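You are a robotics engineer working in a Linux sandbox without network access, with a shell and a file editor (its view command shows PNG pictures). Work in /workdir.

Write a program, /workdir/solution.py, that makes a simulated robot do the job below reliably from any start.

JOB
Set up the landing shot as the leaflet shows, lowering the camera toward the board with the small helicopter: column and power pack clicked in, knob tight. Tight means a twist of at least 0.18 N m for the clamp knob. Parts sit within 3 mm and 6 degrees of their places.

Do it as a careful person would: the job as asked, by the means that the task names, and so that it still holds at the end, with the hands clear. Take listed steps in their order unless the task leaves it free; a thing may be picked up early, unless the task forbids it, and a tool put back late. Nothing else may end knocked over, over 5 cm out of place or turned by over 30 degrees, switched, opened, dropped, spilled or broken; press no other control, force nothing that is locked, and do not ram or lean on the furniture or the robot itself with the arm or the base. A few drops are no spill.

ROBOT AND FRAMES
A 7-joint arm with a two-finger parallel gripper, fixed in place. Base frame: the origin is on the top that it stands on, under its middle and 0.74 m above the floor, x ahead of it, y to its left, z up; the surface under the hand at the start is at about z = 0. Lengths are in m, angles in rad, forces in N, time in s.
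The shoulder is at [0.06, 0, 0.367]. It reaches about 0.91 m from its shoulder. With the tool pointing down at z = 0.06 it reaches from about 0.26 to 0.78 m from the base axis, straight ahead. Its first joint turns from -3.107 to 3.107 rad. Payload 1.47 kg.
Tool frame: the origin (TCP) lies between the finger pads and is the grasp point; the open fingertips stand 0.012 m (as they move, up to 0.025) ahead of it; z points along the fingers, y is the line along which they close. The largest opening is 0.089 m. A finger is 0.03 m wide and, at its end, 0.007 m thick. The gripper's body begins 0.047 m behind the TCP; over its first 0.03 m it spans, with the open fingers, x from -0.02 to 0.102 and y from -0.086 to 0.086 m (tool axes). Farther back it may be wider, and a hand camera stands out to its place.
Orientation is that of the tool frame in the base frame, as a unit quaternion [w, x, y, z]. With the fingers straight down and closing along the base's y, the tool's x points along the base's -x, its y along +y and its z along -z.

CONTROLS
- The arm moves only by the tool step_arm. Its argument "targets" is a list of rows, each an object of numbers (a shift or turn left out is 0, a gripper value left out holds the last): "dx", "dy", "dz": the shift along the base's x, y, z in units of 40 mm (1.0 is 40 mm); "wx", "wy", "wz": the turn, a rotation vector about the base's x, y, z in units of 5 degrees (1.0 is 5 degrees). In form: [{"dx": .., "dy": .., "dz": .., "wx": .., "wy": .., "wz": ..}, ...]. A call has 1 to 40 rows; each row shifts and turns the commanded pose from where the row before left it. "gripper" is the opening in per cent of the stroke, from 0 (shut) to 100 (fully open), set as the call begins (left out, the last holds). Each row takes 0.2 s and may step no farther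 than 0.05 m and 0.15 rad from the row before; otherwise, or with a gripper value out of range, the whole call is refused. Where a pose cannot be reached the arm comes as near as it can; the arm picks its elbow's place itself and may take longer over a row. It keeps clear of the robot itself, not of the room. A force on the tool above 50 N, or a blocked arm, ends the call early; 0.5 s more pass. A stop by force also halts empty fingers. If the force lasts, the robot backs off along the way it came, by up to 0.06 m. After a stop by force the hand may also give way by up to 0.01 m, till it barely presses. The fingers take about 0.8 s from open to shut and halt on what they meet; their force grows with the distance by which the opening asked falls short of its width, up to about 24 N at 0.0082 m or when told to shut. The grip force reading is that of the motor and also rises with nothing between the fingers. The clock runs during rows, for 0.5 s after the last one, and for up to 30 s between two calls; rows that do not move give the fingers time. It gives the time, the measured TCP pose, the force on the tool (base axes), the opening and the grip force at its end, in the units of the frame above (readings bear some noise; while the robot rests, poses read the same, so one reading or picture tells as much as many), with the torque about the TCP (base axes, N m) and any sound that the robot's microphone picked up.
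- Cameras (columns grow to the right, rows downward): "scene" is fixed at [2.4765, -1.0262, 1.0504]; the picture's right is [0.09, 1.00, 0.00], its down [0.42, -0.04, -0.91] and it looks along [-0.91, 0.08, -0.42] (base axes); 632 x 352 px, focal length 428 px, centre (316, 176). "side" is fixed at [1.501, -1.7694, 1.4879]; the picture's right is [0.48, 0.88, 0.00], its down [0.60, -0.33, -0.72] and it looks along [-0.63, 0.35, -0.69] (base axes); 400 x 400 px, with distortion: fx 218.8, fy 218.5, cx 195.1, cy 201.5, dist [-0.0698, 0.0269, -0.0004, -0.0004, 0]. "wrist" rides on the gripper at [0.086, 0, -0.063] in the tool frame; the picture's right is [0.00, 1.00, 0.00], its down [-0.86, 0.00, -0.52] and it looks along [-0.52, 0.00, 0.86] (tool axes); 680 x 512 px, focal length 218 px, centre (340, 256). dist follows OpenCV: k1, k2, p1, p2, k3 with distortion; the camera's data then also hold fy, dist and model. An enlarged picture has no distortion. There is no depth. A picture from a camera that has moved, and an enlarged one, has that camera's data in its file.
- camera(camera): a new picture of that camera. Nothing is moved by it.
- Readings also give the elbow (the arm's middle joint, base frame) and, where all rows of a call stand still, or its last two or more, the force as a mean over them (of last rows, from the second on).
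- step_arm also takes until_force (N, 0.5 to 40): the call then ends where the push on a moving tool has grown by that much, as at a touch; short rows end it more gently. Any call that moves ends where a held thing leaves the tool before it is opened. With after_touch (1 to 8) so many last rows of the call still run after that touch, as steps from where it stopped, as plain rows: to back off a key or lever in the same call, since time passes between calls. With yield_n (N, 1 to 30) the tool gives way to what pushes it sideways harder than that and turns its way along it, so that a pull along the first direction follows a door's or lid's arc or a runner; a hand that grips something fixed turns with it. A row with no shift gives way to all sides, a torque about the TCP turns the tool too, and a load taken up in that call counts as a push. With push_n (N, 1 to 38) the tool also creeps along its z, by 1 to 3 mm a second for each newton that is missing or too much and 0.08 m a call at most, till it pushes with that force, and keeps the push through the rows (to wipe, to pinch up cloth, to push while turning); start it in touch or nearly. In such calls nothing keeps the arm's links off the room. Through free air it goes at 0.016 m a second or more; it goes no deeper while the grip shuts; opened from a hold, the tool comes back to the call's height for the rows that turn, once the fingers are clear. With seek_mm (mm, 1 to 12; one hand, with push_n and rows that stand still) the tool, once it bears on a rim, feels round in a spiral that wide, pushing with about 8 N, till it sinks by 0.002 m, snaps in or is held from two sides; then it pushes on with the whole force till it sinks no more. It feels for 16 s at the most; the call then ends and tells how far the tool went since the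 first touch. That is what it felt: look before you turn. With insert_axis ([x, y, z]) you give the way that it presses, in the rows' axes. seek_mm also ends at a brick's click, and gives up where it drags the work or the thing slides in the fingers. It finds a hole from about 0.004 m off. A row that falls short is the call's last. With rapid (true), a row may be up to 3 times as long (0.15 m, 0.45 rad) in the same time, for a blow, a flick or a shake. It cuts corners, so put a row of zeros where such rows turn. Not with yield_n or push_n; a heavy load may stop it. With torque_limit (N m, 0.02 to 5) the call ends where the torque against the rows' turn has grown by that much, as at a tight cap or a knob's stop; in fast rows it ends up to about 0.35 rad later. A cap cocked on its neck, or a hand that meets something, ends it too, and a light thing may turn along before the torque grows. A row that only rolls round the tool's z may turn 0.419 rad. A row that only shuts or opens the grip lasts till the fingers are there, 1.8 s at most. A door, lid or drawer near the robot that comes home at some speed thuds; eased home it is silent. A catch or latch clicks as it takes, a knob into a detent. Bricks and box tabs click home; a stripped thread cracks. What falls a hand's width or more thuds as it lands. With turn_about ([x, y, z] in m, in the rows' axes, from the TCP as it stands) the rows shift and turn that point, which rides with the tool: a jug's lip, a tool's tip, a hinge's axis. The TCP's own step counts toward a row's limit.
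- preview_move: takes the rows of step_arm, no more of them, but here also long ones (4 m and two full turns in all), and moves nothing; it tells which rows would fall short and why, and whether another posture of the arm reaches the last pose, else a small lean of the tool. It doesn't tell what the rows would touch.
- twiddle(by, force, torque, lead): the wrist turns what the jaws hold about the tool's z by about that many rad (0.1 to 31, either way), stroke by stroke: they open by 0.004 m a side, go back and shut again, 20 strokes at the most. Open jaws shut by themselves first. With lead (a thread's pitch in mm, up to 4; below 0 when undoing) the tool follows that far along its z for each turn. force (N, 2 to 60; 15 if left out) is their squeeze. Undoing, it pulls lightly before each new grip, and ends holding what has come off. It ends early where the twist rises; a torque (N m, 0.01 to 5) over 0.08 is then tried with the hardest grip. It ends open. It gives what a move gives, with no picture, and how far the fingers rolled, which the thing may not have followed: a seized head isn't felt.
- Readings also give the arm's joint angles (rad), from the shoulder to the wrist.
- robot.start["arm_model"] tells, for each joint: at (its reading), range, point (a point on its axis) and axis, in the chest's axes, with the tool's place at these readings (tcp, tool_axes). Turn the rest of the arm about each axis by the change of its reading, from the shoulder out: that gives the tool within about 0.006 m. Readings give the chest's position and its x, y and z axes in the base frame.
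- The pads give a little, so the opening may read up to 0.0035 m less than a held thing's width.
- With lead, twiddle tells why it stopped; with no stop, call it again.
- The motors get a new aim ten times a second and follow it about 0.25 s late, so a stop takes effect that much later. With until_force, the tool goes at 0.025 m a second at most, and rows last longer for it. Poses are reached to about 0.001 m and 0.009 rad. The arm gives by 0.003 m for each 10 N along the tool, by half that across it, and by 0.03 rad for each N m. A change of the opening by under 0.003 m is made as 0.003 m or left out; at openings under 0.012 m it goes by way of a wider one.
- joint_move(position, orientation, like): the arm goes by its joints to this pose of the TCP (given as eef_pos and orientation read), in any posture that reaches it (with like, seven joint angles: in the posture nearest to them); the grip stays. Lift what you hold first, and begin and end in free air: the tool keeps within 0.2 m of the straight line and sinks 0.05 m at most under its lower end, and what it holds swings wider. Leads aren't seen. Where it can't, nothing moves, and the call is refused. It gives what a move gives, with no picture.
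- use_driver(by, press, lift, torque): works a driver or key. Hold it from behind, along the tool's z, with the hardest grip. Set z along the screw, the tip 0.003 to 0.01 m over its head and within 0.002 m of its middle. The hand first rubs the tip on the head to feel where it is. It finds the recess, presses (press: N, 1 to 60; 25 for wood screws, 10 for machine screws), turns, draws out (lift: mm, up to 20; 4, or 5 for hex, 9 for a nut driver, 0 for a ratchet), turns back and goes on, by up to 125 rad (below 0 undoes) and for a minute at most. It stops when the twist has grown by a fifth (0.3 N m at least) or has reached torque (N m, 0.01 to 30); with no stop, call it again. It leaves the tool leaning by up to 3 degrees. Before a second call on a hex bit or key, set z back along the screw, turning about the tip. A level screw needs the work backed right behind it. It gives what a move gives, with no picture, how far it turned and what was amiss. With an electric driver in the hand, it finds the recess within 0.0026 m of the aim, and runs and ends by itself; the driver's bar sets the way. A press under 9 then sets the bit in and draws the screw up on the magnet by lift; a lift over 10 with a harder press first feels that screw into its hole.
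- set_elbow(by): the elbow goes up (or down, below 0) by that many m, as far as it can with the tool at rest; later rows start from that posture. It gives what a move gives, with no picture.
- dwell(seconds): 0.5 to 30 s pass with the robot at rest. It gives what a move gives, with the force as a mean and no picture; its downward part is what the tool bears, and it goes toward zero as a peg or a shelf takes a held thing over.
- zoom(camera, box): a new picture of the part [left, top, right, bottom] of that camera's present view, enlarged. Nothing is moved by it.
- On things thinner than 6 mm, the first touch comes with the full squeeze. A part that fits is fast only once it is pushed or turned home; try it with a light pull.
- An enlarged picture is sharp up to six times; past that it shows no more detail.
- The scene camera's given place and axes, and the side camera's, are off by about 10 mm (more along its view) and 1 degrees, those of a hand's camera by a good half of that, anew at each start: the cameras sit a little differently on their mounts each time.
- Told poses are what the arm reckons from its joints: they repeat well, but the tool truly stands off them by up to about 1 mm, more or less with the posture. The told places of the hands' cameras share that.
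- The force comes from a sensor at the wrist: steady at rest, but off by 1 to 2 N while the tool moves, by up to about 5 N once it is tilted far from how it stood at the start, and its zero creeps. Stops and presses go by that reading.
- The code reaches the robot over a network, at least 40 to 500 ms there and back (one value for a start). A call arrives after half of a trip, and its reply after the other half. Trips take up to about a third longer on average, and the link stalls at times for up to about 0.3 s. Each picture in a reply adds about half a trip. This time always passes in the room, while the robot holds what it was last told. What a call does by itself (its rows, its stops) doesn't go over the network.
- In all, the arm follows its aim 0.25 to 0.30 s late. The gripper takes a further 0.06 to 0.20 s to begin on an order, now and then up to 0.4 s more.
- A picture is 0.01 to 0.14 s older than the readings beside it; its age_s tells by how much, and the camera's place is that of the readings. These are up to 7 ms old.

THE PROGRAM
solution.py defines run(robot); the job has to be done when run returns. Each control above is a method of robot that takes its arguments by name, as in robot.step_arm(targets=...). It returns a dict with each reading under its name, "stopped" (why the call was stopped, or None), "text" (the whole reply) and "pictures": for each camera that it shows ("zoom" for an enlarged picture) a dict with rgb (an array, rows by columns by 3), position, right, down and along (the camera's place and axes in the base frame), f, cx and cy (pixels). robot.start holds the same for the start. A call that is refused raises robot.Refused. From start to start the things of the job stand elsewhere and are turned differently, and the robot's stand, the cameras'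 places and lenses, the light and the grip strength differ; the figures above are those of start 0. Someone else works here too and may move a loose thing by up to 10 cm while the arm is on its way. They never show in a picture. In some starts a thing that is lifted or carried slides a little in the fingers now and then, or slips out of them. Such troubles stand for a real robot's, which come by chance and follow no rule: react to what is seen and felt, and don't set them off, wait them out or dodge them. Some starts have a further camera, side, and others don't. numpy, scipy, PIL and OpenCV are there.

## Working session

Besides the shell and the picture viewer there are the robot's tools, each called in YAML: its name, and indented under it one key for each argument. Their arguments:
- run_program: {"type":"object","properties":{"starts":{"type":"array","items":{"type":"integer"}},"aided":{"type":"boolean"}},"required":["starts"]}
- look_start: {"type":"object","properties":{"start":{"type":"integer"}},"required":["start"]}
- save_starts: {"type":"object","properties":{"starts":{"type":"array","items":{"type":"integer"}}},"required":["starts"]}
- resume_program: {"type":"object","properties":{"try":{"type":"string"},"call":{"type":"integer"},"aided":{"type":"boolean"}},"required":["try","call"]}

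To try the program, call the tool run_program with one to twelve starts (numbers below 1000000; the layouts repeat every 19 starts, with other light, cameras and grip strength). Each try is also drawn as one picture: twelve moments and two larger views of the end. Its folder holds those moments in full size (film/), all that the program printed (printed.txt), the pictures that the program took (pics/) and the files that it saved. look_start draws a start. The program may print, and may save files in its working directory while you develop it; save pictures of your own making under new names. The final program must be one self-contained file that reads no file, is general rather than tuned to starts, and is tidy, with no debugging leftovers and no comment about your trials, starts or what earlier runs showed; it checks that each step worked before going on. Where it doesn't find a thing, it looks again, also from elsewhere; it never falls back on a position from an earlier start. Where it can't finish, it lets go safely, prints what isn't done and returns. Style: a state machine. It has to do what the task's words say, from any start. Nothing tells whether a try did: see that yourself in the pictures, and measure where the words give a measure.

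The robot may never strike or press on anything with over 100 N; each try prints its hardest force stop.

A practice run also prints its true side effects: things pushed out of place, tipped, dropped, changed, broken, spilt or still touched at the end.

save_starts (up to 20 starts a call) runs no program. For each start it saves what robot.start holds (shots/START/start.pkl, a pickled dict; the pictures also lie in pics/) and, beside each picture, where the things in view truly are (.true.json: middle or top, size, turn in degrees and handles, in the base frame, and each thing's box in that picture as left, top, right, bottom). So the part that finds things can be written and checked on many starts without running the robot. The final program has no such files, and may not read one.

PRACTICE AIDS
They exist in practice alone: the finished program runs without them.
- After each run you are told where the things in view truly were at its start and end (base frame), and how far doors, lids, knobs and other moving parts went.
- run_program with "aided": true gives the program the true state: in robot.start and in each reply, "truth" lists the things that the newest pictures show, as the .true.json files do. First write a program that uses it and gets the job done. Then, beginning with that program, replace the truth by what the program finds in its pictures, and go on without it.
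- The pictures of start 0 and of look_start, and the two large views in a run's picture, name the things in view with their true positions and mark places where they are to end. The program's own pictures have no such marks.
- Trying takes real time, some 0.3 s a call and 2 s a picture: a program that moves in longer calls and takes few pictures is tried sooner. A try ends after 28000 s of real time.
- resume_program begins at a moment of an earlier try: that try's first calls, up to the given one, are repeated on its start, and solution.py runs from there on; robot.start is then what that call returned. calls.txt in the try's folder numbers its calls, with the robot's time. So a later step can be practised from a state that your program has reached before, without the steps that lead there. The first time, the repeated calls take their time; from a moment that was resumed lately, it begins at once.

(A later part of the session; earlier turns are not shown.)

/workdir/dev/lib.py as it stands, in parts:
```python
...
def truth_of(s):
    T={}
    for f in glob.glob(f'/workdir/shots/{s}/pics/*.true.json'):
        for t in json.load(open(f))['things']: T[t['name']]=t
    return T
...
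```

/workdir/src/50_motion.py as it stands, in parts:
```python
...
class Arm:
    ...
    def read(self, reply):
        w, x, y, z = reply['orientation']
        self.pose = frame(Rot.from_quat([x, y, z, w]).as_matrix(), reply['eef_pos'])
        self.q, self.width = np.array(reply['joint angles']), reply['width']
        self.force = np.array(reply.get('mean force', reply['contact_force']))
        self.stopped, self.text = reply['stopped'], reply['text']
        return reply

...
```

```bash
cd /workdir && cat src/50_motion.py; cat dev/lib.py dev/devutil.py dev/ld.py dev/pm.py dev/mont.py; cat solution.py | tail -80
```

```text
# -------------------------------------------------------------- kinematics
class Kinematics:
    """Forward and inverse kinematics for many poses at once, from the robot's own arm model."""

    def __init__(self, start):
        model, chest = start['arm_model'], np.array(start['chest position'])
        self.at = np.array(model['at'])
        self.lo, self.hi = np.array(model['range']).T
        self.point, self.axis = np.array(model['point']) + chest, unit(np.array(model['axis']))
        self.tool = frame(Rot.from_matrix(np.array(model['tool_axes']).T).as_matrix(), model['tcp'] + chest)
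        self.cross = np.cross(np.eye(3), self.axis[:, None])
        self.bends = np.linspace(3.1, 0.42, 60)
        span = self.forward(np.outer(self.bends, np.eye(7)[3]))[1][:, 4] - self.point[1]
        self.spans, self.leans = norm(span), np.arctan2(span[:, 0], span[:, 2])

    def forward(self, q):
        """Tool poses, points on the joints' axes and those axes for rows of joint angles."""
        d = np.atleast_2d(q) - self.at
        R, t = np.broadcast_to(np.eye(3), (len(d), 3, 3)), np.zeros((len(d), 3))
        points, axes = np.empty((2, len(d), 7, 3))
        sin, versine = np.sin(d)[..., None, None], 1 - np.cos(d)[..., None, None]
        for j, K in enumerate(self.cross):
            points[:, j], axes[:, j] = R @ self.point[j] + t, R @ self.axis[j]
            R = R @ (np.eye(3) + sin[:, j] * K + versine[:, j] * (K @ K))
            t = points[:, j] - R @ self.point[j]
        T = np.tile(np.eye(4), (len(d), 1, 1))
        T[:, :3, :3], T[:, :3, 3] = R, t
        return T @ self.tool, points, axes

    def inverse(self, goals, q, rounds=20, margin=0.06):
        """Damped least squares from the seeds q; gives the angles and which rows reached their goal."""
        lo, hi = self.lo + margin, self.hi - margin
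        q = np.clip(np.atleast_2d(q), lo, hi)
        goals, live = np.broadcast_to(goals, (len(q), 4, 4)), np.arange(len(q))
        for _ in range(rounds):
            T, points, axes = self.forward(q[live])
            spin = Rot.from_matrix(goals[live, :3, :3] @ T[:, :3, :3].transpose(0, 2, 1)).as_rotvec()
            miss = np.hstack([goals[live, :3, 3] - T[:, :3, 3], 0.3 * spin])
            J = np.concatenate([np.cross(axes, T[:, None, :3, 3] - points), 0.3 * axes], 2).transpose(0, 2, 1)
            off = norm(miss) > 2e-4
            live, miss, J = live[off], miss[off], J[off]
            if not len(live):
                break
            size = norm(miss)[:, None]
            miss, damping = miss * np.minimum(1, 0.12 / size), (1e-5 + 0.02 * np.minimum(size, 0.1))[..., None]
            for _ in range(2):
                Jt = J.transpose(0, 2, 1)
                dq = (Jt @ np.linalg.solve(J @ Jt + damping * np.eye(6), miss[..., None]))[..., 0]
                J = J * ~(((q[live] <= lo) & (dq < 0)) | ((q[live] >= hi) & (dq > 0)))[:, None]
            q[live] = np.clip(q[live] + dq, lo, hi)
        return q, ~np.isin(np.arange(len(q)), live)

    def seeds(self, goals):
        """For each goal, rough postures with the elbow up or to a side and the wrist either way."""
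        out = []
        span = apply(goals, (0, 0, -0.247)) - self.point[1]
        reach = np.hypot(span[:, 0], span[:, 1])
        span[:, :2] *= (1 - 0.04 / np.maximum(reach, 0.08))[:, None]
        for swing in (0, 0.7, -0.7):
            q = np.zeros((len(goals), 7))
            q[:, 2], q[:, 3] = swing, np.interp(norm(span), self.spans, self.bends)
            q[:, 1] = np.arctan2(norm(span[:, :2]), span[:, 2]) - np.interp(norm(span), self.spans, self.leans)
            wrist = self.forward(q)[1][:, 4] - self.point[1]
            q[:, 0] = np.arctan2(span[:, 1], span[:, 0]) - np.arctan2(wrist[:, 1], wrist[:, 0])
            M = self.forward(q)[0][:, :3, :3].transpose(0, 2, 1) @ goals[:, :3, :3]
            for way in (1, -1):
                q[:, 4] = np.arctan2(-way * M[:, 1, 2], -way * M[:, 0, 2])
                q[:, 5] = way * np.arccos(np.clip(M[:, 2, 2], -1, 1))
                q[:, 6] = np.arctan2(-way * M[:, 2, 1], way * M[:, 2, 0])
                out.append(q.copy())
        return np.stack(out, 1)

    def strain(self, q):
        """How awkward postures are: near the joints' ends, stretched out or with the elbow swung aside."""
        room = np.minimum(q - self.lo, self.hi - q)
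        return ((np.maximum(0, 1 - room / 0.45) ** 2).sum(-1) + np.maximum(0, 1.1 - q[..., 3])
                + 0.15 * np.abs(q[..., 2]) + 0.05 * np.abs(q[..., 4]) + 0.3 * (q[..., 5] < 0.25))


# ---------------------------------------------------------------- planning
def clearance(spheres, boxes):
    """The least gap between each set of spheres (..., n, 4) and the boxes or the table."""
    points, radii = spheres[..., :3].reshape(-1, 3), spheres[..., 3].ravel()
    gap = points[:, 2] - radii
    for T, half, rounded in boxes:
        local = np.abs((points - T[:3, 3]) @ T[:3, :3])
        near = np.nonzero((local[:, 0] < half[0] + 0.14) & (local[:, 1] < half[1] + 0.14)
                          & (local[:, 2] < half[2] + 0.14))[0]
        out = local[near] - half
        if rounded:
            out = np.column_stack([norm(local[near, :2]) - half[0], out[:, 2]])
        gap[near] = np.minimum(gap[near], norm(np.maximum(out, 0)) + np.minimum(out.max(1), 0) - radii[near])
    return gap.reshape(spheres.shape[:-1]).min(-1)


def placed(T, boxes):
    return [(T @ pose, half, rounded) for pose, half, rounded in boxes]


def carried(T, spheres):
    """Spheres (n, 4) carried by one pose or by each of a stack of poses."""
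    centres = apply(T, spheres[:, :3])
    return np.concatenate([centres, np.broadcast_to(spheres[:, 3:], centres.shape[:-1] + (1,))], -1)


class Planner:
    """Finds clear postures and clear ways between them."""

    def __init__(self, start):
        self.kin = Kinematics(start)
        self.random = np.random.default_rng(0)

    def gaps(self, q, boxes, load=None):
        """For rows of joint angles, the least gap of the arm's links and of the spheres riding on the tool."""
        T, points, axes = self.kin.forward(q)
        shoulder, elbow, wrist, flange = points[:, 1], points[:, 3], points[:, 4], T[:, :3, 3] - 0.247 * T[:, :3, 2]
        links = [(wrist - s * axes[:, 4], r) for s, r in ((0, 0.062), (0.07, 0.068), (0.15, 0.066), (0.23, 0.066))]
        links += [(wrist + s * axes[:, 5], 0.052) for s in (-0.04, 0.04)]
        links += [((wrist + flange) / 2, 0.056), (elbow, 0.1), (elbow / 2 + (wrist - 0.23 * axes[:, 4]) / 2, 0.075)]
        spheres = np.stack([np.column_stack([centre, np.full(len(T), r)]) for centre, r in links], 1)
        gap = clearance(spheres, boxes + STAND_BOXES)
        if load is not None:
            spheres = carried(T, load)
            gap = np.minimum(gap, clearance(spheres, boxes + STAND_BOXES))
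            for share in (0.3, 0.65, 1):
                upper_arm = shoulder + share * (elbow - shoulder)
                gap = np.minimum(gap, (norm(spheres[..., :3] - upper_arm[:, None]) - spheres[..., 3]).min(1) - 0.085)
        return gap

    def postures(self, tracks, boxes, near=None):
        """For each track of tool poses (n, k, 4, 4), the best posture at its first pose from which the
        arm follows all of it with its links clear, and that posture's cost (infinite without one)."""
        seeds = self.kin.seeds(tracks[:, -1])
        if near is not None:
            seeds = np.concatenate([seeds, np.broadcast_to(near, (len(seeds), 1, 7))], 1)
        n, m = seeds.shape[:2]
        q, cost, live = seeds.reshape(-1, 7), np.zeros(n * m), np.arange(n * m)
        for k in reversed(range(tracks.shape[1])):
            if len(live):
                new, good = self.kin.inverse(tracks[live // m, k], q[live])
                if k < tracks.shape[1] - 1:
                    good &= np.abs(new - q[live]).max(1) < 0.9
                gap = self.gaps(new, boxes)
                cost[live] = np.maximum(cost[live], self.kin.strain(new) + np.maximum(0, 1 - gap / 0.04))
                q[live] = new
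                live = live[good & (gap > 0.005)]
        if near is not None:
            cost += 0.04 * np.abs(q - near).sum(1)
        cost = np.where(np.isin(np.arange(n * m), live), cost, np.inf).reshape(n, m)
        best = cost.argmin(1)
        return q.reshape(n, m, 7)[np.arange(n), best], cost.min(1)

    def route(self, start, goal, boxes, load, margin=0.035):
        """Joint waypoints from start to goal that keep a margin, which narrows only close to the two ends."""
        ends = np.array([start, goal])
        room = np.minimum(self.gaps(ends, boxes, load) - 0.003, margin)
        weights = np.array([1, 1, 0.7, 0.7, 0.4, 0.4, 0.2])

        def clear(q):
            away = norm((q[:, None] - ends) * weights)
            return self.gaps(q, boxes, load) > np.minimum((room + 0.06 * away).min(1), margin)

        def joined(a, b):
            steps = int(norm((b - a) * weights) / 0.025) + 2
            return clear(np.linspace(a, b, steps)).all()

        if joined(start, goal):
            return [goal]
        trees = [[(start, None)], [(goal, None)]]
        raised = [self.raised(q, height) for height in (0.08, 0.16, 0.26) for q in ends]
        for attempt in range(600):
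            aim = raised.pop(0) if raised else self.detour(start, goal, attempt)
            if not clear(aim[None])[0]:
                continue
            links = []
            for tree in trees:
                nearest = sorted(tree, key=lambda node: norm((node[0] - aim) * weights))[:2]
                parent = next((node for node in nearest if joined(node[0], aim)), None)
                if parent is not None:
                    tree.append((aim, parent))
                    links.append(parent)
            if len(links) == 2:
                way = self.ancestry(links[0])[::-1] + [aim] + self.ancestry(links[1])
                short = [0]
                while short[-1] < len(way) - 1:
                    here = short[-1]
                    short.append(next((k for k in range(len(way) - 1, here + 1, -1) if joined(way[here], way[k])),
                                      here + 1))
                return [way[k] for k in short[1:]]
        raise Trouble('no clear way for the arm')

    def raised(self, q, height):
        return self.kin.inverse(shift(0, 0, height) @ self.kin.forward(q)[0][0], q)[0][0]

    def detour(self, start, goal, attempt):
        q = start + self.random.uniform(-0.1, 1.1) * (goal - start)
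        q = q + self.random.normal(size=7) * min(0.15 + 0.01 * attempt, 0.8)
        return self.raised(q, self.random.uniform(0, 0.25))

    @staticmethod
    def ancestry(node):
        return [node[0]] + (Planner.ancestry(node[1]) if node[1] is not None else [])


# --------------------------------------------------------------- the robot
class Arm:
    """The robot's controls in terms of poses, and its latest readings."""

    def __init__(self, robot):
        self.robot, self.mount, self.heard = robot, CAMERA_IN_TOOL, ''
        self.focal = robot.start['pictures']['wrist']['f']
        self.read(robot.start)

    def read(self, reply):
        w, x, y, z = reply['orientation']
        self.pose = frame(Rot.from_quat([x, y, z, w]).as_matrix(), reply['eef_pos'])
        self.q, self.width = np.array(reply['joint angles']), reply['width']
        self.force = np.array(reply.get('mean force', reply['contact_force']))
        self.stopped, self.text = reply['stopped'], reply['text']
        return reply

    def call(self, control, **arguments):
        try:
            return getattr(self.robot, control)(**arguments)
        except self.robot.Refused as refusal:
            raise Trouble(f'{control} was refused: {refusal}')

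    @staticmethod
    def rows(move, spin, step):
        count = int(max(1, np.ceil(norm(move) / step), np.ceil(norm(spin) / 0.1)))
        values = np.r_[np.array(move) / 0.04, np.array(spin) / np.radians(5)] / count
        return [dict(zip(('dx', 'dy', 'dz', 'wx', 'wy', 'wz'), map(float, values)))] * count

    def step(self, rows, **options):
        for first in range(0, len(rows), 40):
            self.read(self.call('step_arm', targets=rows[first:first + 40], **options))
            if self.stopped:
                break
        return not self.stopped

    def move_by(self, move, spin=(0, 0, 0), step=0.02, **options):
        """A straight move; tells whether it ran to its end."""
        return self.step(self.rows(move, spin, step), **options)

    def move_to(self, T, step=0.02, **options):
        return self.move_by(T[:3, 3] - self.pose[:3, 3], rotation_between(self.pose, T), step, **options)

    def can_move_to(self, T):
        rows = self.rows(T[:3, 3] - self.pose[:3, 3], rotation_between(self.pose, T), 0.02)
        return 'fall short' not in self.call('preview_move', targets=rows[:40])['text']

    def swing_to(self, T, q):
        x, y, z, w = Rot.from_matrix(T[:3, :3]).as_quat().tolist()
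        self.read(self.call('joint_move', position=T[:3, 3].tolist(), orientation=[w, x, y, z], like=q.tolist()))

    def set_opening(self, width):
        self.step([{}], gripper=float(np.clip(100 * width / STROKE, 0, 100)))

    def rest(self):
        """Stand still for a moment; gives the mean force."""
        self.step([{}] * 3)
        return self.force

    def look(self, points=None, border=0.008):
        """A picture of the hand camera; with points, enlarged to them and a border round them."""
        if points is not None:
            local = apply(inv(self.pose @ self.mount), points)
            depth = np.maximum(local[:, 2:], 0.02)
            uv = self.focal * local[:, :2] / depth + (340, 256)
            low, high = (uv - self.focal * border / depth).min(0), (uv + self.focal * border / depth).max(0)
            half = max(57, *((high - low) / 2 * (1, 4 / 3))) * np.array([1, 0.753])
            if half[0] < 310:
                middle = np.clip((low + high) / 2, half, (680, 512) - half)
                reply = self.call('zoom', camera='wrist', box=np.r_[middle - half, middle + half].astype(int).tolist())
                return View(reply['pictures']['zoom'], self.pose, self.mount, self.width)
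        return View(self.call('camera', camera='wrist')['pictures']['wrist'], self.pose, self.mount, self.width)

import glob as _g
for _f in sorted(_g.glob('/workdir/src/*.py')): exec(compile(open(_f).read(),_f,'exec'))
import pickle, json, glob, time, sys, os
np.set_printoptions(precision=4,suppress=True,linewidth=200)
def show(name,rgb): cv2.imwrite(name,np.ascontiguousarray(rgb[...,::-1]))
def draw(view, bodies, others=(), im=None, col=(255,0,255)):
    im=view.rgb.copy() if im is None else im
    for shape,T in bodies:
        idx=view.visible_edges(shape,T,[b for b in list(bodies)+list(others) if b[0] is not shape])
        for u,v in view.project(apply(T,shape.points[idx])):
            cv2.circle(im,(int(u*16),int(v*16)),int(16*.8),col,-1,cv2.LINE_AA,4)
    return im
def label(im,s):
    im=np.ascontiguousarray(im); cv2.putText(im,str(s),(4,22),0,.7,(0,0,0),4); cv2.putText(im,str(s),(4,22),0,.7,(255,255,0),2); return im
def grid(ims,cols,sc=1,name='/workdir/pics/m.png'):
    ims=[cv2.resize(i,None,fx=sc,fy=sc,interpolation=cv2.INTER_AREA) for i in ims]
    while len(ims)%cols: ims.append(ims[0]*0)
    show(name,np.vstack([np.hstack(ims[i:i+cols]) for i in range(0,len(ims),cols)]))
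def start_of(s): return pickle.load(open(f'/workdir/shots/{s}/start.pkl','rb'))
def truth_of(s):
    T={}
    for f in glob.glob(f'/workdir/shots/{s}/pics/*.true.json'):
        for t in json.load(open(f))['things']: T[t['name']]=t
    return T
class FakeRobot:
    def __init__(s,st): s.start=st
CAM_P = np.array([0.086, 0, -0.063])
_s, _c = 0.5171, 0.8559
CAM_R = np.column_stack([[0, 1., 0], [-_c, 0, -_s], [-_s, 0, _c]])
REST = np.array([0, 0, 0, 2.1, 0, 1.0, 0])
rng = np.random.default_rng(0)
def view_pose(P, az, el, dist, pitch=0.25, roll=0):
    """camera looks at P, horizontal viewing direction az, el below horizon; target is pitch rad above the axis; picture down = forward (inverted) unless roll=pi"""
    d = np.array([np.cos(az)*np.cos(el), np.sin(az)*np.cos(el), -np.sin(el)])
    right = np.array([-np.sin(az), np.cos(az), 0]) * (1 if roll == 0 else -1)
    down = np.cross(d, right)
    C = np.column_stack([right, down, d]) @ Rot.from_rotvec([-pitch, 0, 0]).as_matrix()
    R = C @ CAM_R.T
    return np.array(P) - d * dist - R @ CAM_P, R
def visit(robot, a, K, p, R, safe=0.3):
    q0 = np.array(a.o['joint angles'])
    seeds = np.r_[[q0], REST + rng.normal(size=(40, 7)) * [1, .5, 1, .5, 1.2, .7, 2]]
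    q, ok = K.inverse(p, R, np.clip(seeds, K.lo + .1, K.hi - .1), 50, margin=0.1)
    P = K.forward(q)[2]
    ok &= (P[:, 3, 2] > 0.35) & (P[:, 4, 2] > 0.1)
    if not ok.any():
        return False
    cost = np.abs(q - q0) @ [1, 1, 1, 1, .6, .6, .3] + np.abs(q - REST) @ [0, .3, .6, 0, .3, 0, 0] + 1e3 * ~ok
    q = q[np.argmin(cost)]
    try:
        if a.p[2] < safe:
            a.go([a.p[0], a.p[1], safe])
        up = np.array([p[0], p[1], max(p[2], safe)])
        qu, oku = K.inverse(up, R, q, 30)
        if not oku[0]:
            return False
        a.take(robot.joint_move(position=list(up), orientation=R_quat(R), like=list(qu[0])))
        if up[2] > p[2] + 0.002:
            a.take(robot.joint_move(position=list(p), orientation=R_quat(R), like=list(q)))
    except robot.Refused as e:
        print('refused', e)
        return False
    return True
def hand_pts(p, R):
    pts = [[x, y, z] for x in (-.016, .016) for y in (-.06, .06) for z in (.012,)] + [[x, y, z] for x in (-.04, .105) for y in (-.086, .086) for z in (-.047, -.1)] + [[x, y, z] for x in (-.05, .05) for y in (-.05, .05) for z in (-.2, -.3)]
    return np.array(pts) @ R.T + p
def leaf_clear(pts, leaf, m=0.03):
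    c = np.array(leaf['centre']); L = (pts - c) @ Rz(np.radians(leaf['yaw']))
    return not np.any((np.abs(L) < np.array(leaf['size']) / 2 + m).all(1))
def keep(o, a, name, extra=None):
    for k, p in o['pictures'].items():
        p = dict(p); p['tool'] = (a.p, a.R); p['q'] = a.o['joint angles']; p['width'] = a.o['width']; p['truth'] = o.get('truth'); p['extra'] = extra
        p['png'] = cv2.imencode('.png', p.pop('rgb'))[1]
        pickle.dump(p, open(f'{name}.pkl', 'wb'))
import pickle, cv2, numpy as np
np.set_printoptions(precision=4,suppress=True,linewidth=200)
def ld(f):
    p=pickle.load(open(f,'rb')); p['rgb']=cv2.imdecode(p['png'],1); return p
def hit(p,u,v,z):
    d=p['along']+p['right']*(u-p['cx'])/p['f']+p['down']*(v-p['cy'])/p['f']
    return p['position']+d*(z-p['position'][2])/d[2]
def show(name,rgb): cv2.imwrite(name,np.ascontiguousarray(rgb[...,::-1]))
import sys
exec(open('/workdir/dev/ld.py').read())
cols=int(sys.argv[1]); sc=float(sys.argv[2]); ims=[]
for f in sys.argv[3:]:
    im=cv2.resize(ld(f)['rgb'],None,fx=sc,fy=sc,interpolation=cv2.INTER_AREA)
    cv2.putText(im,f.split('/')[-1][:-4],(3,14),0,.5,(255,255,0),1); ims.append(im)
while len(ims)%cols: ims.append(ims[0]*0)
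show('/workdir/pics/m.png',np.vstack([np.hstack(ims[i:i+cols]) for i in range(0,len(ims),cols)]))
import sys
from PIL import Image, ImageDraw
out=sys.argv[1]; cols=int(sys.argv[2]); sc=float(sys.argv[3]); fs=sys.argv[4:]
ims=[Image.open(f).convert('RGB') for f in fs]
w,h=int(max(i.width for i in ims)*sc),int(max(i.height for i in ims)*sc)
W=Image.new('RGB',(w*cols,h*((len(fs)+cols-1)//cols)))
for i,im in enumerate(ims):
    im=im.resize((int(im.width*sc),int(im.height*sc)),Image.LANCZOS)
    ImageDraw.Draw(im).text((3,3),'/'.join(fs[i].split('/')[-3:]).replace('pics/',''),fill=(255,255,0))
    W.paste(im,(w*(i%cols),h*(i//cols)))
W.save(out)
            q = np.clip(q + dq, lo, hi)
        return q, size < 5e-4
CAM_P = np.array([0.086, 0, -0.063])
_s, _c = 0.5171, 0.8559
CAM_R = np.column_stack([[0, 1., 0], [-_c, 0, -_s], [-_s, 0, _c]])
REST = np.array([0, 0, 0, 2.1, 0, 1.0, 0])
rng = np.random.default_rng(0)
def view_pose(P, az, el, dist, pitch=0.25, roll=0):
    """camera looks at P, horizontal viewing direction az, el below horizon; target is pitch rad above the axis; picture down = forward (inverted) unless roll=pi"""
    d = np.array([np.cos(az)*np.cos(el), np.sin(az)*np.cos(el), -np.sin(el)])
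    right = np.array([-np.sin(az), np.cos(az), 0]) * (1 if roll == 0 else -1)
    down = np.cross(d, right)
    C = np.column_stack([right, down, d]) @ Rot.from_rotvec([-pitch, 0, 0]).as_matrix()
    R = C @ CAM_R.T
    return np.array(P) - d * dist - R @ CAM_P, R
def visit(robot, a, K, p, R, safe=0.3):
    q0 = np.array(a.o['joint angles'])
    seeds = np.r_[[q0], REST + rng.normal(size=(40, 7)) * [1, .5, 1, .5, 1.2, .7, 2]]
    q, ok = K.inverse(p, R, np.clip(seeds, K.lo + .1, K.hi - .1), 50, margin=0.1)
    P = K.forward(q)[2]
    ok &= (P[:, 3, 2] > 0.35) & (P[:, 4, 2] > 0.1)
    if not ok.any():
        return False
    cost = np.abs(q - q0) @ [1, 1, 1, 1, .6, .6, .3] + np.abs(q - REST) @ [0, .3, .6, 0, .3, 0, 0] + 1e3 * ~ok
    q = q[np.argmin(cost)]
    try:
        if a.p[2] < safe:
            a.go([a.p[0], a.p[1], safe])
        up = np.array([p[0], p[1], max(p[2], safe)])
        qu, oku = K.inverse(up, R, q, 30)
        if not oku[0]:
            return False
        a.take(robot.joint_move(position=list(up), orientation=R_quat(R), like=list(qu[0])))
        if up[2] > p[2] + 0.002:
            a.take(robot.joint_move(position=list(p), orientation=R_quat(R), like=list(q)))
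    except robot.Refused as e:
        print('refused', e)
        return False
    return True
def hand_pts(p, R):
    pts = [[x, y, z] for x in (-.016, .016) for y in (-.06, .06) for z in (.012,)] + [[x, y, z] for x in (-.04, .105) for y in (-.086, .086) for z in (-.047, -.1)] + [[x, y, z] for x in (-.05, .05) for y in (-.05, .05) for z in (-.2, -.3)]
    return np.array(pts) @ R.T + p
def leaf_clear(pts, leaf, m=0.03):
    c = np.array(leaf['centre']); L = (pts - c) @ Rz(np.radians(leaf['yaw']))
    return not np.any((np.abs(L) < np.array(leaf['size']) / 2 + m).all(1))
def keep(o, a, name, extra=None):
    for k, p in o['pictures'].items():
        p = dict(p); p['tool'] = (a.p, a.R); p['q'] = a.o['joint angles']; p['width'] = a.o['width']; p['truth'] = o.get('truth'); p['extra'] = extra
        p['png'] = cv2.imencode('.png', p.pop('rgb'))[1]
        pickle.dump(p, open(f'{name}.pkl', 'wb'))
def run(robot):
    np.set_printoptions(precision=4,suppress=True,linewidth=200)
    a = Arm(robot); K = Kinematics(robot.start)
    def rep(s,o=None):
        if o: a.take(o)
        o=a.o; print(s,o['time_s'],a.p,o['orientation'],o['joint angles'],o['contact_force'],o['width'],o['finger_force'],o['stopped'])
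    R=DOWN; p=np.array([0.45,-0.05,0.15])
    q,ok=K.inverse(p,R,[0.9,0,-1,2.1,0,1,-2.8]); print(q,ok)
    a.go([0.45,-0.05,0.3])
    rep('jm',robot.joint_move(position=list(p),orientation=R_quat(R),like=list(q[0])))
    for i in range(2): rep('still',robot.step_arm(targets=[{}]*5))
    for i in range(3): rep('dx',robot.step_arm(targets=[{'dx':0.005}]))
    rep('dz',robot.step_arm(targets=[{'dz':-.5}]*4))
    rep('dz',robot.step_arm(targets=[{'dz':.5}]*4))
    print(robot.preview_move(targets=[{'dx':-8}])['text'])
    print(robot.preview_move(targets=[{'dx':1}]))
    rep('dz',robot.step_arm(targets=[{'dz':-.5}]*5))
    for g in (100,60,40,20,0):
        rep('g',robot.step_arm(targets=[{}],gripper=g))
        rep('touch',robot.step_arm(targets=[{'dz':-.1}]*15,until_force=4))
        rep('still',robot.step_arm(targets=[{}]*3))
        rep('up',robot.step_arm(targets=[{'dz':.5}]))
    print(a.o['text'])
    rep('touch',robot.step_arm(targets=[{'dz':-.025}]*30,until_force=3)); print(a.o['text'])
    for i in range(3): rep('in',robot.step_arm(targets=[{'dz':-.025}]))
    for i in range(3): rep('still',robot.step_arm(targets=[{}]*3))
    rep('push',robot.step_arm(targets=[{}]*10,push_n=20)); print(a.o['text'])
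    for i in range(2): rep('still',robot.step_arm(targets=[{}]*3))
    rep('up',robot.step_arm(targets=[{'dz':.5}]))
    rep('dwell',robot.dwell(seconds=0.5))
```

View /workdir/runs/004_start4/pics/005_zoom.png

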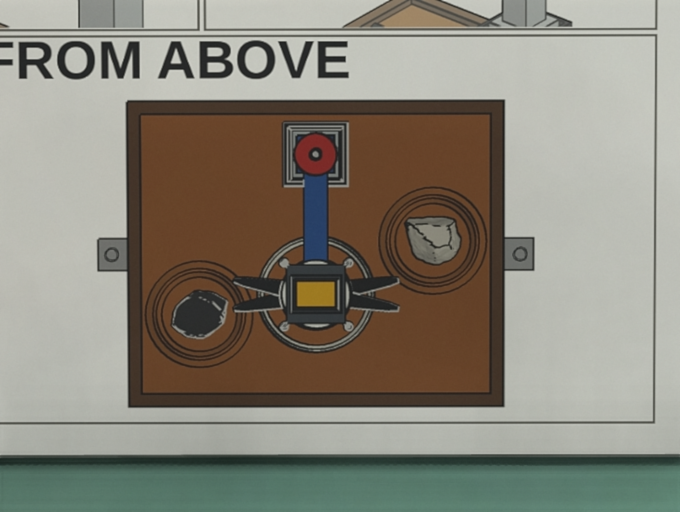

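View /workdir/runs/004_start4/pics/007_zoom.png

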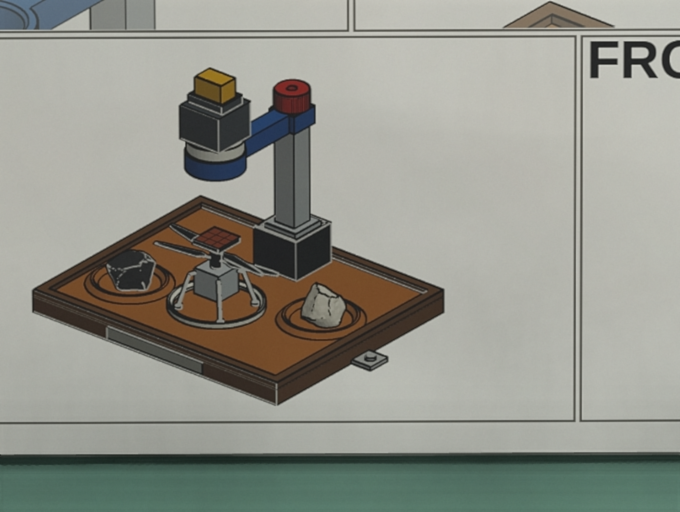

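```bash
cd /workdir && ls runs/004_start4/pics runs/008_start4 runs/009_start1 shots/4 shots/4/pics; cat shots/4/pics/*wrist*.true.json | head -c 3000; python - <<'E'
exec(open('/workdir/dev/lib.py').read())
for s in range(19):
    T=truth_of(s)
    print('L',s)
    for n,t in T.items():
        print('   ',n[:18].ljust(18),np.round(t['centre'],3),t.get('yaw'),t.get('tilt'), 'r=%.2f'%np.hypot(*t['centre'][:2]))
E
```

```text
runs/004_start4/pics:
000_scene.json
000_scene.png
000_side.json
000_side.png
000_wrist.json
000_wrist.png
005_zoom.json
005_zoom.png
007_zoom.json
007_zoom.png
009_zoom.json
009_zoom.png
017_zoom.json
017_zoom.png
022_zoom.json
022_zoom.png

runs/008_start4:
black_0.pkl
black_2.pkl
black_3.pkl
black_4.pkl
board_0.pkl
board_1.pkl
board_2.pkl
board_3.pkl
board_4.pkl
board_5.pkl
board_6.pkl
bracket_1.pkl
bracket_5.pkl
calls.txt
camera_0.pkl
camera_1.pkl
camera_2.pkl
camera_3.pkl
camera_5.pkl
column_1.pkl
column_2.pkl
column_3.pkl
film
film.png
helicopter_0.pkl
helicopter_1.pkl
helicopter_2.pkl
helicopter_5.pkl
knob_1.pkl
knob_2.pkl
knob_3.pkl
knob_5.pkl
lamp_1.pkl
lamp_5.pkl
pack_5.pkl
pics
printed.txt
solution.py
white_4.pkl

runs/009_start1:
board_0.pkl
board_1.pkl
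board_2.pkl
board_3.pkl
board_4.pkl
bracket_0.pkl
bracket_1.pkl
bracket_2.pkl
calls.txt
camera_0.pkl
camera_1.pkl
camera_2.pkl
camera_4.pkl
column_0.pkl
column_1.pkl
column_2.pkl
column_3.pkl
column_5.pkl
film
film.png
lamp_0.pkl
lamp_1.pkl
lamp_2.pkl
lamp_3.pkl
lamp_4.pkl
pack_2.pkl
pack_5.pkl
pics
printed.txt
solution.py
white_1.pkl
white_2.pkl
white_5.pkl

shots/4:
pics
start.pkl

shots/4/pics:
000_scene.json
000_scene.png
000_scene.true.json
000_side.json
000_side.png
000_side.true.json
000_wrist.json
000_wrist.png
000_wrist.true.json
{"time_s": 0.0, "things": [{"name": "black boulder", "centre": [0.25, 0.105, 0.015], "size": [0.042, 0.035, 0.03], "yaw": 46.0, "tilt": 0, "foot_top_z": [0.0, 0.03]}, {"name": "white boulder", "centre": [0.171, 0.1, 0.015], "size": [0.042, 0.034, 0.03], "yaw": 83.0, "tilt": 0, "foot_top_z": [0.0, 0.03]}, {"name": "small helicopter", "centre": [0.287, 0.378, 0.035], "size": [0.124, 0.055, 0.069], "yaw": -77.0, "tilt": 0, "foot_top_z": [0.0, 0.069], "box": [405, 0, 553, 67]}, {"name": "camera bracket", "centre": [0.723, 0.335, 0.009], "size": [0.054, 0.146, 0.018], "yaw": 92.0, "tilt": 0, "foot_top_z": [0.0, 0.018], "box": [364, 286, 390, 342]}, {"name": "ring lamp", "centre": [0.722, 0.232, 0.017], "size": [0.052, 0.052, 0.034], "yaw": 58.0, "tilt": 0, "foot_top_z": [0.0, 0.034], "box": [315, 306, 341, 334]}, {"name": "descent camera", "centre": [0.659, 0.07, 0.038], "size": [0.044, 0.044, 0.075], "yaw": -177.0, "tilt": 0, "foot_top_z": [0.0, 0.075], "box": [217, 285, 253, 327]}, {"name": "column", "centre": [0.198, 0.28, 0.015], "size": [0.036, 0.036, 0.172], "yaw": 10.0, "tilt": 94, "foot_top_z": [-0.009, 0.039], "box": [371, 0, 380, 21]}, {"name": "clamp knob", "centre": [0.65, 0.138, 0.009], "size": [0.032, 0.032, 0.018], "yaw": -96.0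, "tilt": 0, "foot_top_z": [0.0, 0.018], "box": [270, 280, 289, 299]}, {"name": "power pack", "centre": [0.731, 0.412, 0.01], "size": [0.03, 0.02, 0.026], "yaw": -174.0, "tilt": 90, "foot_top_z": [0.0, 0.02], "box": [406, 310, 422, 328]}, {"name": "camera rig leaflet", "centre": [0.47, 0.564, 0.133], "size": [0.42, 0.193, 0.265], "yaw": 0.0, "tilt": 0, "foot_top_z": [0.0, 0.265], "box": [445, 0, 680, 465]}]}L 0
    black boulder      [0.264 0.121 0.015] 32.0 0 r=0.29
    white boulder      [0.185 0.054 0.015] 82.0 0 r=0.19
    small helicopter   [0.52  0.024 0.035] 128.0 0 r=0.52
    camera bracket     [0.811 0.166 0.009] 110.0 0 r=0.83
    ring lamp          [ 0.717 -0.036  0.017] -70.0 0 r=0.72
    descent camera     [ 0.818 -0.063  0.038] 114.0 0 r=0.82
    column             [0.238 0.257 0.015] -33.0 94 r=0.35
    clamp knob         [0.628 0.052 0.009] -167.0 0 r=0.63
    power pack         [0.698 0.245 0.01 ] -92.0 90 r=0.74
L 1
    black boulder      [0.238 0.651 0.015] -82.0 0 r=0.69
    white boulder      [0.068 0.678 0.015] -50.0 0 r=0.68
    small helicopter   [0.314 0.625 0.035] 100.0 0 r=0.70
    camera bracket     [0.365 0.145 0.009] -6.0 0 r=0.39
    ring lamp          [0.271 0.205 0.017] -102.0 0 r=0.34
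    descent camera     [0.089 0.302 0.038] -51.0 0 r=0.31
    column             [0.098 0.536 0.015] 54.0 94 r=0.54
    power pack         [0.477 0.21  0.01 ] -63.0 90 r=0.52
    camera rig leaflet [0.542 0.511 0.133] -97.0 0 r=0.74
L 2
    black boulder      [ 0.321 -0.074  0.015] -19.0 0 r=0.33
    white boulder      [ 0.195 -0.058  0.015] 33.0 0 r=0.20
    small helicopter   [ 0.398 -0.023  0.035] 130.0 0 r=0.40
    camera bracket     [ 0.822 -0.262  0.009] -43.0 0 r=0.86
    ring lamp          [ 0.536 -0.452  0.017] 4.0 0 r=0.70
    descent camera     [ 0.365 -0.284  0.038] -63.0 0 r=0.46
    column             [ 0.264 -0.235  0.015] 73.0 94 r=0.35
    clamp knob         [ 0.665 -0.303  0.009] -109.0 0 r=0.73
    power pack         [ 0.617 -0.156  0.01 ] -45.0 90 r=0.64
    camera rig leaflet [ 0.665 -0.012  0.133] -46.0 0 r=0.67
L 3
    black boulder      [0.26  0.067 0.015] -11.0 0 r=0.27
    white boulder      [ 0.226 -0.011  0.015] 47.0 0 r=0.23
    small helicopter   [0.249 0.185 0.035] 97.0 0 r=0.31
    camera bracket     [ 0.676 -0.005  0.009] -169.0 0 r=0.68
    ring lamp          [0.696 0.159 0.017] 142.0 0 r=0.71
    descent camera     [0.595 0.036 0.038] 84.0 0 r=0.60
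    column             [0.111 0.277 0.015] -157.0 94 r=0.30
    clamp knob         [ 0.374 -0.013  0.009] -158.0 0 r=0.37
    power pack         [0.341 0.048 0.01 ] 12.0 90 r=0.34
L 4
    black boulder      [0.25  0.105 0.015] 46.0 0 r=0.27
    white boulder      [0.171 0.1   0.015] 83.0 0 r=0.20
    small helicopter   [0.287 0.378 0.035] -77.0 0 r=0.47
    camera bracket     [0.723 0.335 0.009] 92.0 0 r=0.80
    ring lamp          [0.722 0.232 0.017] 58.0 0 r=0.76
    descent camera     [0.659 0.07  0.038] -177.0 0 r=0.66
    column             [0.198 0.28  0.015] 10.0 94 r=0.34
    clamp knob         [0.65  0.138 0.009] -96.0 0 r=0.66
    power pack         [0.731 0.412 0.01 ] -174.0 90 r=0.84
    camera rig leaflet [0.47  0.564 0.133] 0.0 0 r=0.73
L 5
    black boulder      [ 0.199 -0.258  0.015] 13.0 0 r=0.33
    small helicopter   [ 0.289 -0.09   0.035] -47.0 0 r=0.30
    camera bracket     [ 0.808 -0.287  0.009] -3.0 0 r=0.86
    ring lamp          [ 0.763 -0.43   0.017] -48.0 0 r=0.88
    descent camera     [ 0.551 -0.448  0.038] 154.0 0 r=0.71
    column             [0.373 0.128 0.015] -164.0 94 r=0.39
    clamp knob         [ 0.543 -0.36   0.009] -23.0 0 r=0.65
    power pack         [ 0.35  -0.381  0.01 ] -82.0 90 r=0.52
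    camera rig leaflet [ 0.66  -0.004  0.133] -45.0 0 r=0.66
L 6
    black boulder      [ 0.379 -0.031  0.015] 27.0 0 r=0.38
    white boulder      [ 0.169 -0.007  0.015] 55.0 0 r=0.17
    small helicopter   [0.19  0.195 0.035] -26.0 0 r=0.27
    camera bracket     [0.762 0.076 0.009] -175.0 0 r=0.77
    ring lamp          [0.755 0.203 0.017] -157.0 0 r=0.78
    descent camera     [0.873 0.205 0.038] -85.0 0 r=0.90
    column             [0.456 0.062 0.015] 4.0 94 r=0.46
    clamp knob         [0.645 0.001 0.009] -96.0 0 r=0.65
    power pack         [0.64  0.307 0.01 ] -74.0 90 r=0.71
L 7
    black boulder      [0.254 0.114 0.015] 44.0 0 r=0.28
    white boulder      [0.105 0.245 0.015] 46.0 0 r=0.27
    small helicopter   [0.135 0.408 0.035] 104.0 0 r=0.43
    camera bracket     [0.7   0.375 0.009] -103.0 0 r=0.79
    ring lamp          [0.641 0.173 0.017] -87.0 0 r=0.66
    descent camera     [0.772 0.276 0.038] 111.0 0 r=0.82
    column             [0.328 0.422 0.015] 9.0 94 r=0.53
    clamp knob         [0.553 0.147 0.009] 93.0 0 r=0.57
    power pack         [0.785 0.043 0.01 ] -94.0 90 r=0.79
    camera rig leaflet [0.47  0.564 0.133] 0.0 0 r=0.73
L 8
    black boulder      [0.272 0.155 0.015] -3.0 0 r=0.31
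    white boulder      [0.263 0.004 0.015] 47.0 0 r=0.26
    small helicopter   [0.335 0.331 0.035] -64.0 0 r=0.47
    camera bracket     [0.829 0.256 0.009] 74.0 0 r=0.87
    ring lamp          [0.731 0.091 0.017] 44.0 0 r=0.74
    descent camera     [0.846 0.08  0.038] 76.0 0 r=0.85
    column             [0.414 0.075 0.015] -178.0 94 r=0.42
    clamp knob         [0.632 0.038 0.009] -179.0 0 r=0.63
    power pack         [0.72  0.213 0.01 ] 89.0 90 r=0.75
L 9
    black boulder      [0.59  0.28  0.015] -108.0 0 r=0.65
    white boulder      [0.47  0.399 0.015] -62.0 0 r=0.62
    small helicopter   [0.731 0.237 0.035] 136.0 0 r=0.77
    camera bracket     [ 0.464 -0.29   0.009] 62.0 0 r=0.55
    ring lamp          [ 0.31  -0.133  0.017] -25.0 0 r=0.34
    descent camera     [0.309 0.094 0.038] 105.0 0 r=0.32
    column             [0.414 0.359 0.015] 141.0 94 r=0.55
    power pack         [0.261 0.038 0.01 ] 66.0 90 r=0.26
L 10
    black boulder      [0.239 0.193 0.015] 4.0 0 r=0.31
    white boulder      [ 0.272 -0.018  0.015] 76.0 0 r=0.27
    small helicopter   [0.163 0.318 0.035] -178.0 0 r=0.36
    camera bracket     [0.713 0.017 0.009] -14.0 0 r=0.71
    ring lamp          [0.786 0.343 0.017] -138.0 0 r=0.86
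    descent camera     [ 0.894 -0.014  0.038] -120.0 0 r=0.89
    column             [0.308 0.245 0.015] -94.0 94 r=0.39
    clamp knob         [0.768 0.155 0.009] -5.0 0 r=0.78
    power pack         [ 0.493 -0.044  0.01 ] -18.0 90 r=0.49
    camera rig leaflet [0.503 0.464 0.133] 2.0 0 r=0.68
L 11
    black boulder      [ 0.616 -0.357  0.015] 174.0 0 r=0.71
    white boulder      [ 0.733 -0.293  0.015] 169.0 0 r=0.79
    small helicopter   [ 0.55  -0.454  0.035] 67.0 0 r=0.71
    camera bracket     [ 0.236 -0.164  0.009] -127.0 0 r=0.29
    ring lamp          [0.407 0.01  0.017] 83.0 0 r=0.41
    descent camera     [ 0.306 -0.081  0.038] -45.0 0 r=0.32
    column             [ 0.621 -0.207  0.015] 101.0 94 r=0.65
    clamp knob         [ 0.196 -0.232  0.009] -145.0 0 r=0.30
    power pack         [ 0.461 -0.124  0.01 ] 112.0 90 r=0.48
    camera rig leaflet [ 0.259 -0.49   0.133] 135.0 0 r=0.55
L 12
    black boulder      [0.659 0.075 0.015] -167.0 0 r=0.66
    white boulder      [ 0.779 -0.038  0.015] -122.0 0 r=0.78
    small helicopter   [ 0.645 -0.022  0.035] -175.0 0 r=0.65
    camera bracket     [ 0.243 -0.22   0.009] -88.0 0 r=0.33
    ring lamp          [ 0.206 -0.085  0.017] -27.0 0 r=0.22
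    descent camera     [ 0.323 -0.114  0.038] -52.0 0 r=0.34
    column             [ 0.754 -0.289  0.015] 103.0 94 r=0.81
L 13
    white boulder      [0.07  0.237 0.015] 86.0 0 r=0.25
    small helicopter   [0.323 0.1   0.035] -91.0 0 r=0.34
    camera bracket     [0.786 0.172 0.009] 41.0 0 r=0.80
    ring lamp          [0.481 0.07  0.017] 107.0 0 r=0.49
    descent camera     [0.6   0.209 0.038] 49.0 0 r=0.64
    column             [0.107 0.336 0.015] -17.0 94 r=0.35
    clamp knob         [0.49  0.004 0.009] 95.0 0 r=0.49
    power pack         [0.621 0.484 0.01 ] -113.0 90 r=0.79
    camera rig leaflet [0.289 0.525 0.133] -3.0 0 r=0.60
L 14
    black boulder      [0.241 0.182 0.015] 38.0 0 r=0.30
    white boulder      [0.169 0.117 0.015] 81.0 0 r=0.21
    small helicopter   [0.198 0.31  0.035] -42.0 0 r=0.37
    camera bracket     [0.557 0.086 0.009] 76.0 0 r=0.56
    ring lamp          [0.725 0.279 0.017] -54.0 0 r=0.78
    descent camera     [0.765 0.071 0.038] -111.0 0 r=0.77
    column             [0.302 0.004 0.015] -100.0 94 r=0.30
    clamp knob         [0.652 0.202 0.009] -153.0 0 r=0.68
    power pack         [0.417 0.072 0.01 ] 112.0 90 r=0.42
    camera rig leaflet [0.542 0.46  0.133] 0.0 0 r=0.71
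L 15
    black boulder      [0.315 0.054 0.015] 56.0 0 r=0.32
    white boulder      [0.106 0.259 0.015] 84.0 0 r=0.28
    small helicopter   [0.248 0.178 0.035] 132.0 0 r=0.31
    camera bracket     [0.742 0.355 0.009] 67.0 0 r=0.82
    ring lamp          [0.65  0.074 0.017] 88.0 0 r=0.65
    descent camera     [0.616 0.191 0.038] -113.0 0 r=0.64
    column             [0.231 0.389 0.015] -134.0 94 r=0.45
    clamp knob         [0.449 0.135 0.009] 109.0 0 r=0.47
    power pack         [0.778 0.251 0.01 ] -119.0 90 r=0.82
L 16
    black boulder      [0.602 0.305 0.015] -141.0 0 r=0.67
    white boulder      [0.601 0.472 0.015] -70.0 0 r=0.76
    small helicopter   [0.756 0.347 0.035] -97.0 0 r=0.83
    camera bracket     [ 0.38  -0.193  0.009] 93.0 0 r=0.43
    ring lamp          [ 0.214 -0.205  0.017] -113.0 0 r=0.30
    descent camera     [0.393 0.38  0.038] -38.0 0 r=0.55
    column             [0.656 0.247 0.086] -151.0 0 r=0.70
    clamp knob         [0.247 0.199 0.009] 49.0 0 r=0.32
    camera rig leaflet [ 0.639 -0.014  0.133] -137.0 0 r=0.64
L 17
    black boulder      [0.313 0.035 0.015] 18.0 0 r=0.31
    white boulder      [0.179 0.098 0.015] 96.0 0 r=0.20
    small helicopter   [0.227 0.214 0.035] 9.0 0 r=0.31
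    camera bracket     [0.777 0.224 0.009] -83.0 0 r=0.81
    ring lamp          [ 0.608 -0.018  0.017] 24.0 0 r=0.61
    descent camera     [ 0.802 -0.028  0.038] 21.0 0 r=0.80
    column             [0.291 0.312 0.015] 16.0 94 r=0.43
    clamp knob         [0.638 0.065 0.009] 179.0 0 r=0.64
    power pack         [0.691 0.144 0.01 ] 106.0 90 r=0.71
L 18
    black boulder      [ 0.275 -0.013  0.015] 52.0 0 r=0.28
    white boulder      [0.154 0.009 0.015] 74.0 0 r=0.15
    small helicopter   [0.199 0.198 0.035] -166.0 0 r=0.28
    camera bracket     [0.723 0.305 0.009] 94.0 0 r=0.78
    ring lamp          [ 0.483 -0.043  0.017] -15.0 0 r=0.48
    descent camera     [0.817 0.052 0.038] 170.0 0 r=0.82
    column             [0.147 0.343 0.015] -88.0 94 r=0.37
    clamp knob         [0.438 0.059 0.009] -94.0 0 r=0.44
    power pack         [0.361 0.331 0.01 ] 169.0 90 r=0.49
    camera rig leaflet [0.432 0.47  0.133] 0.0 0 r=0.64
```

```bash
cd /workdir && python dev/mont.py pics/m.png 3 0.8 shots/{1,2,4,9,11,12,16,13,18}/pics/000_scene.png; cat runs/008_start4/calls.txt | head -40 | cut -c1-200
```

```text
1 0.9 s step_arm
2 2.6 s joint_move
3 3.9 s joint_move
4 4.2 s zoom
5 5.5 s step_arm
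6 11.9 s joint_move
7 13.1 s joint_move
8 13.3 s zoom
9 14.6 s step_arm
10 17.3 s joint_move
11 18.4 s joint_move
12 18.7 s zoom
13 20.0 s step_arm
14 21.8 s joint_move
15 23.0 s joint_move
16 23.2 s zoom
17 24.7 s step_arm
18 29.8 s joint_move
19 31.0 s joint_move
20 31.2 s zoom
21 32.7 s step_arm
22 39.4 s joint_move
23 40.4 s joint_move
24 40.6 s zoom
25 41.7 s step_arm
26 44.6 s joint_move
27 45.7 s joint_move
28 45.9 s zoom
29 47.1 s step_arm
30 49.4 s joint_move
31 51.3 s joint_move
32 51.5 s zoom
33 54.2 s step_arm
34 58.1 s joint_move
35 59.6 s joint_move
36 59.8 s zoom
37 61.6 s step_arm
38 67.0 s joint_move
39 68.5 s joint_move
40 68.7 s zoom
```

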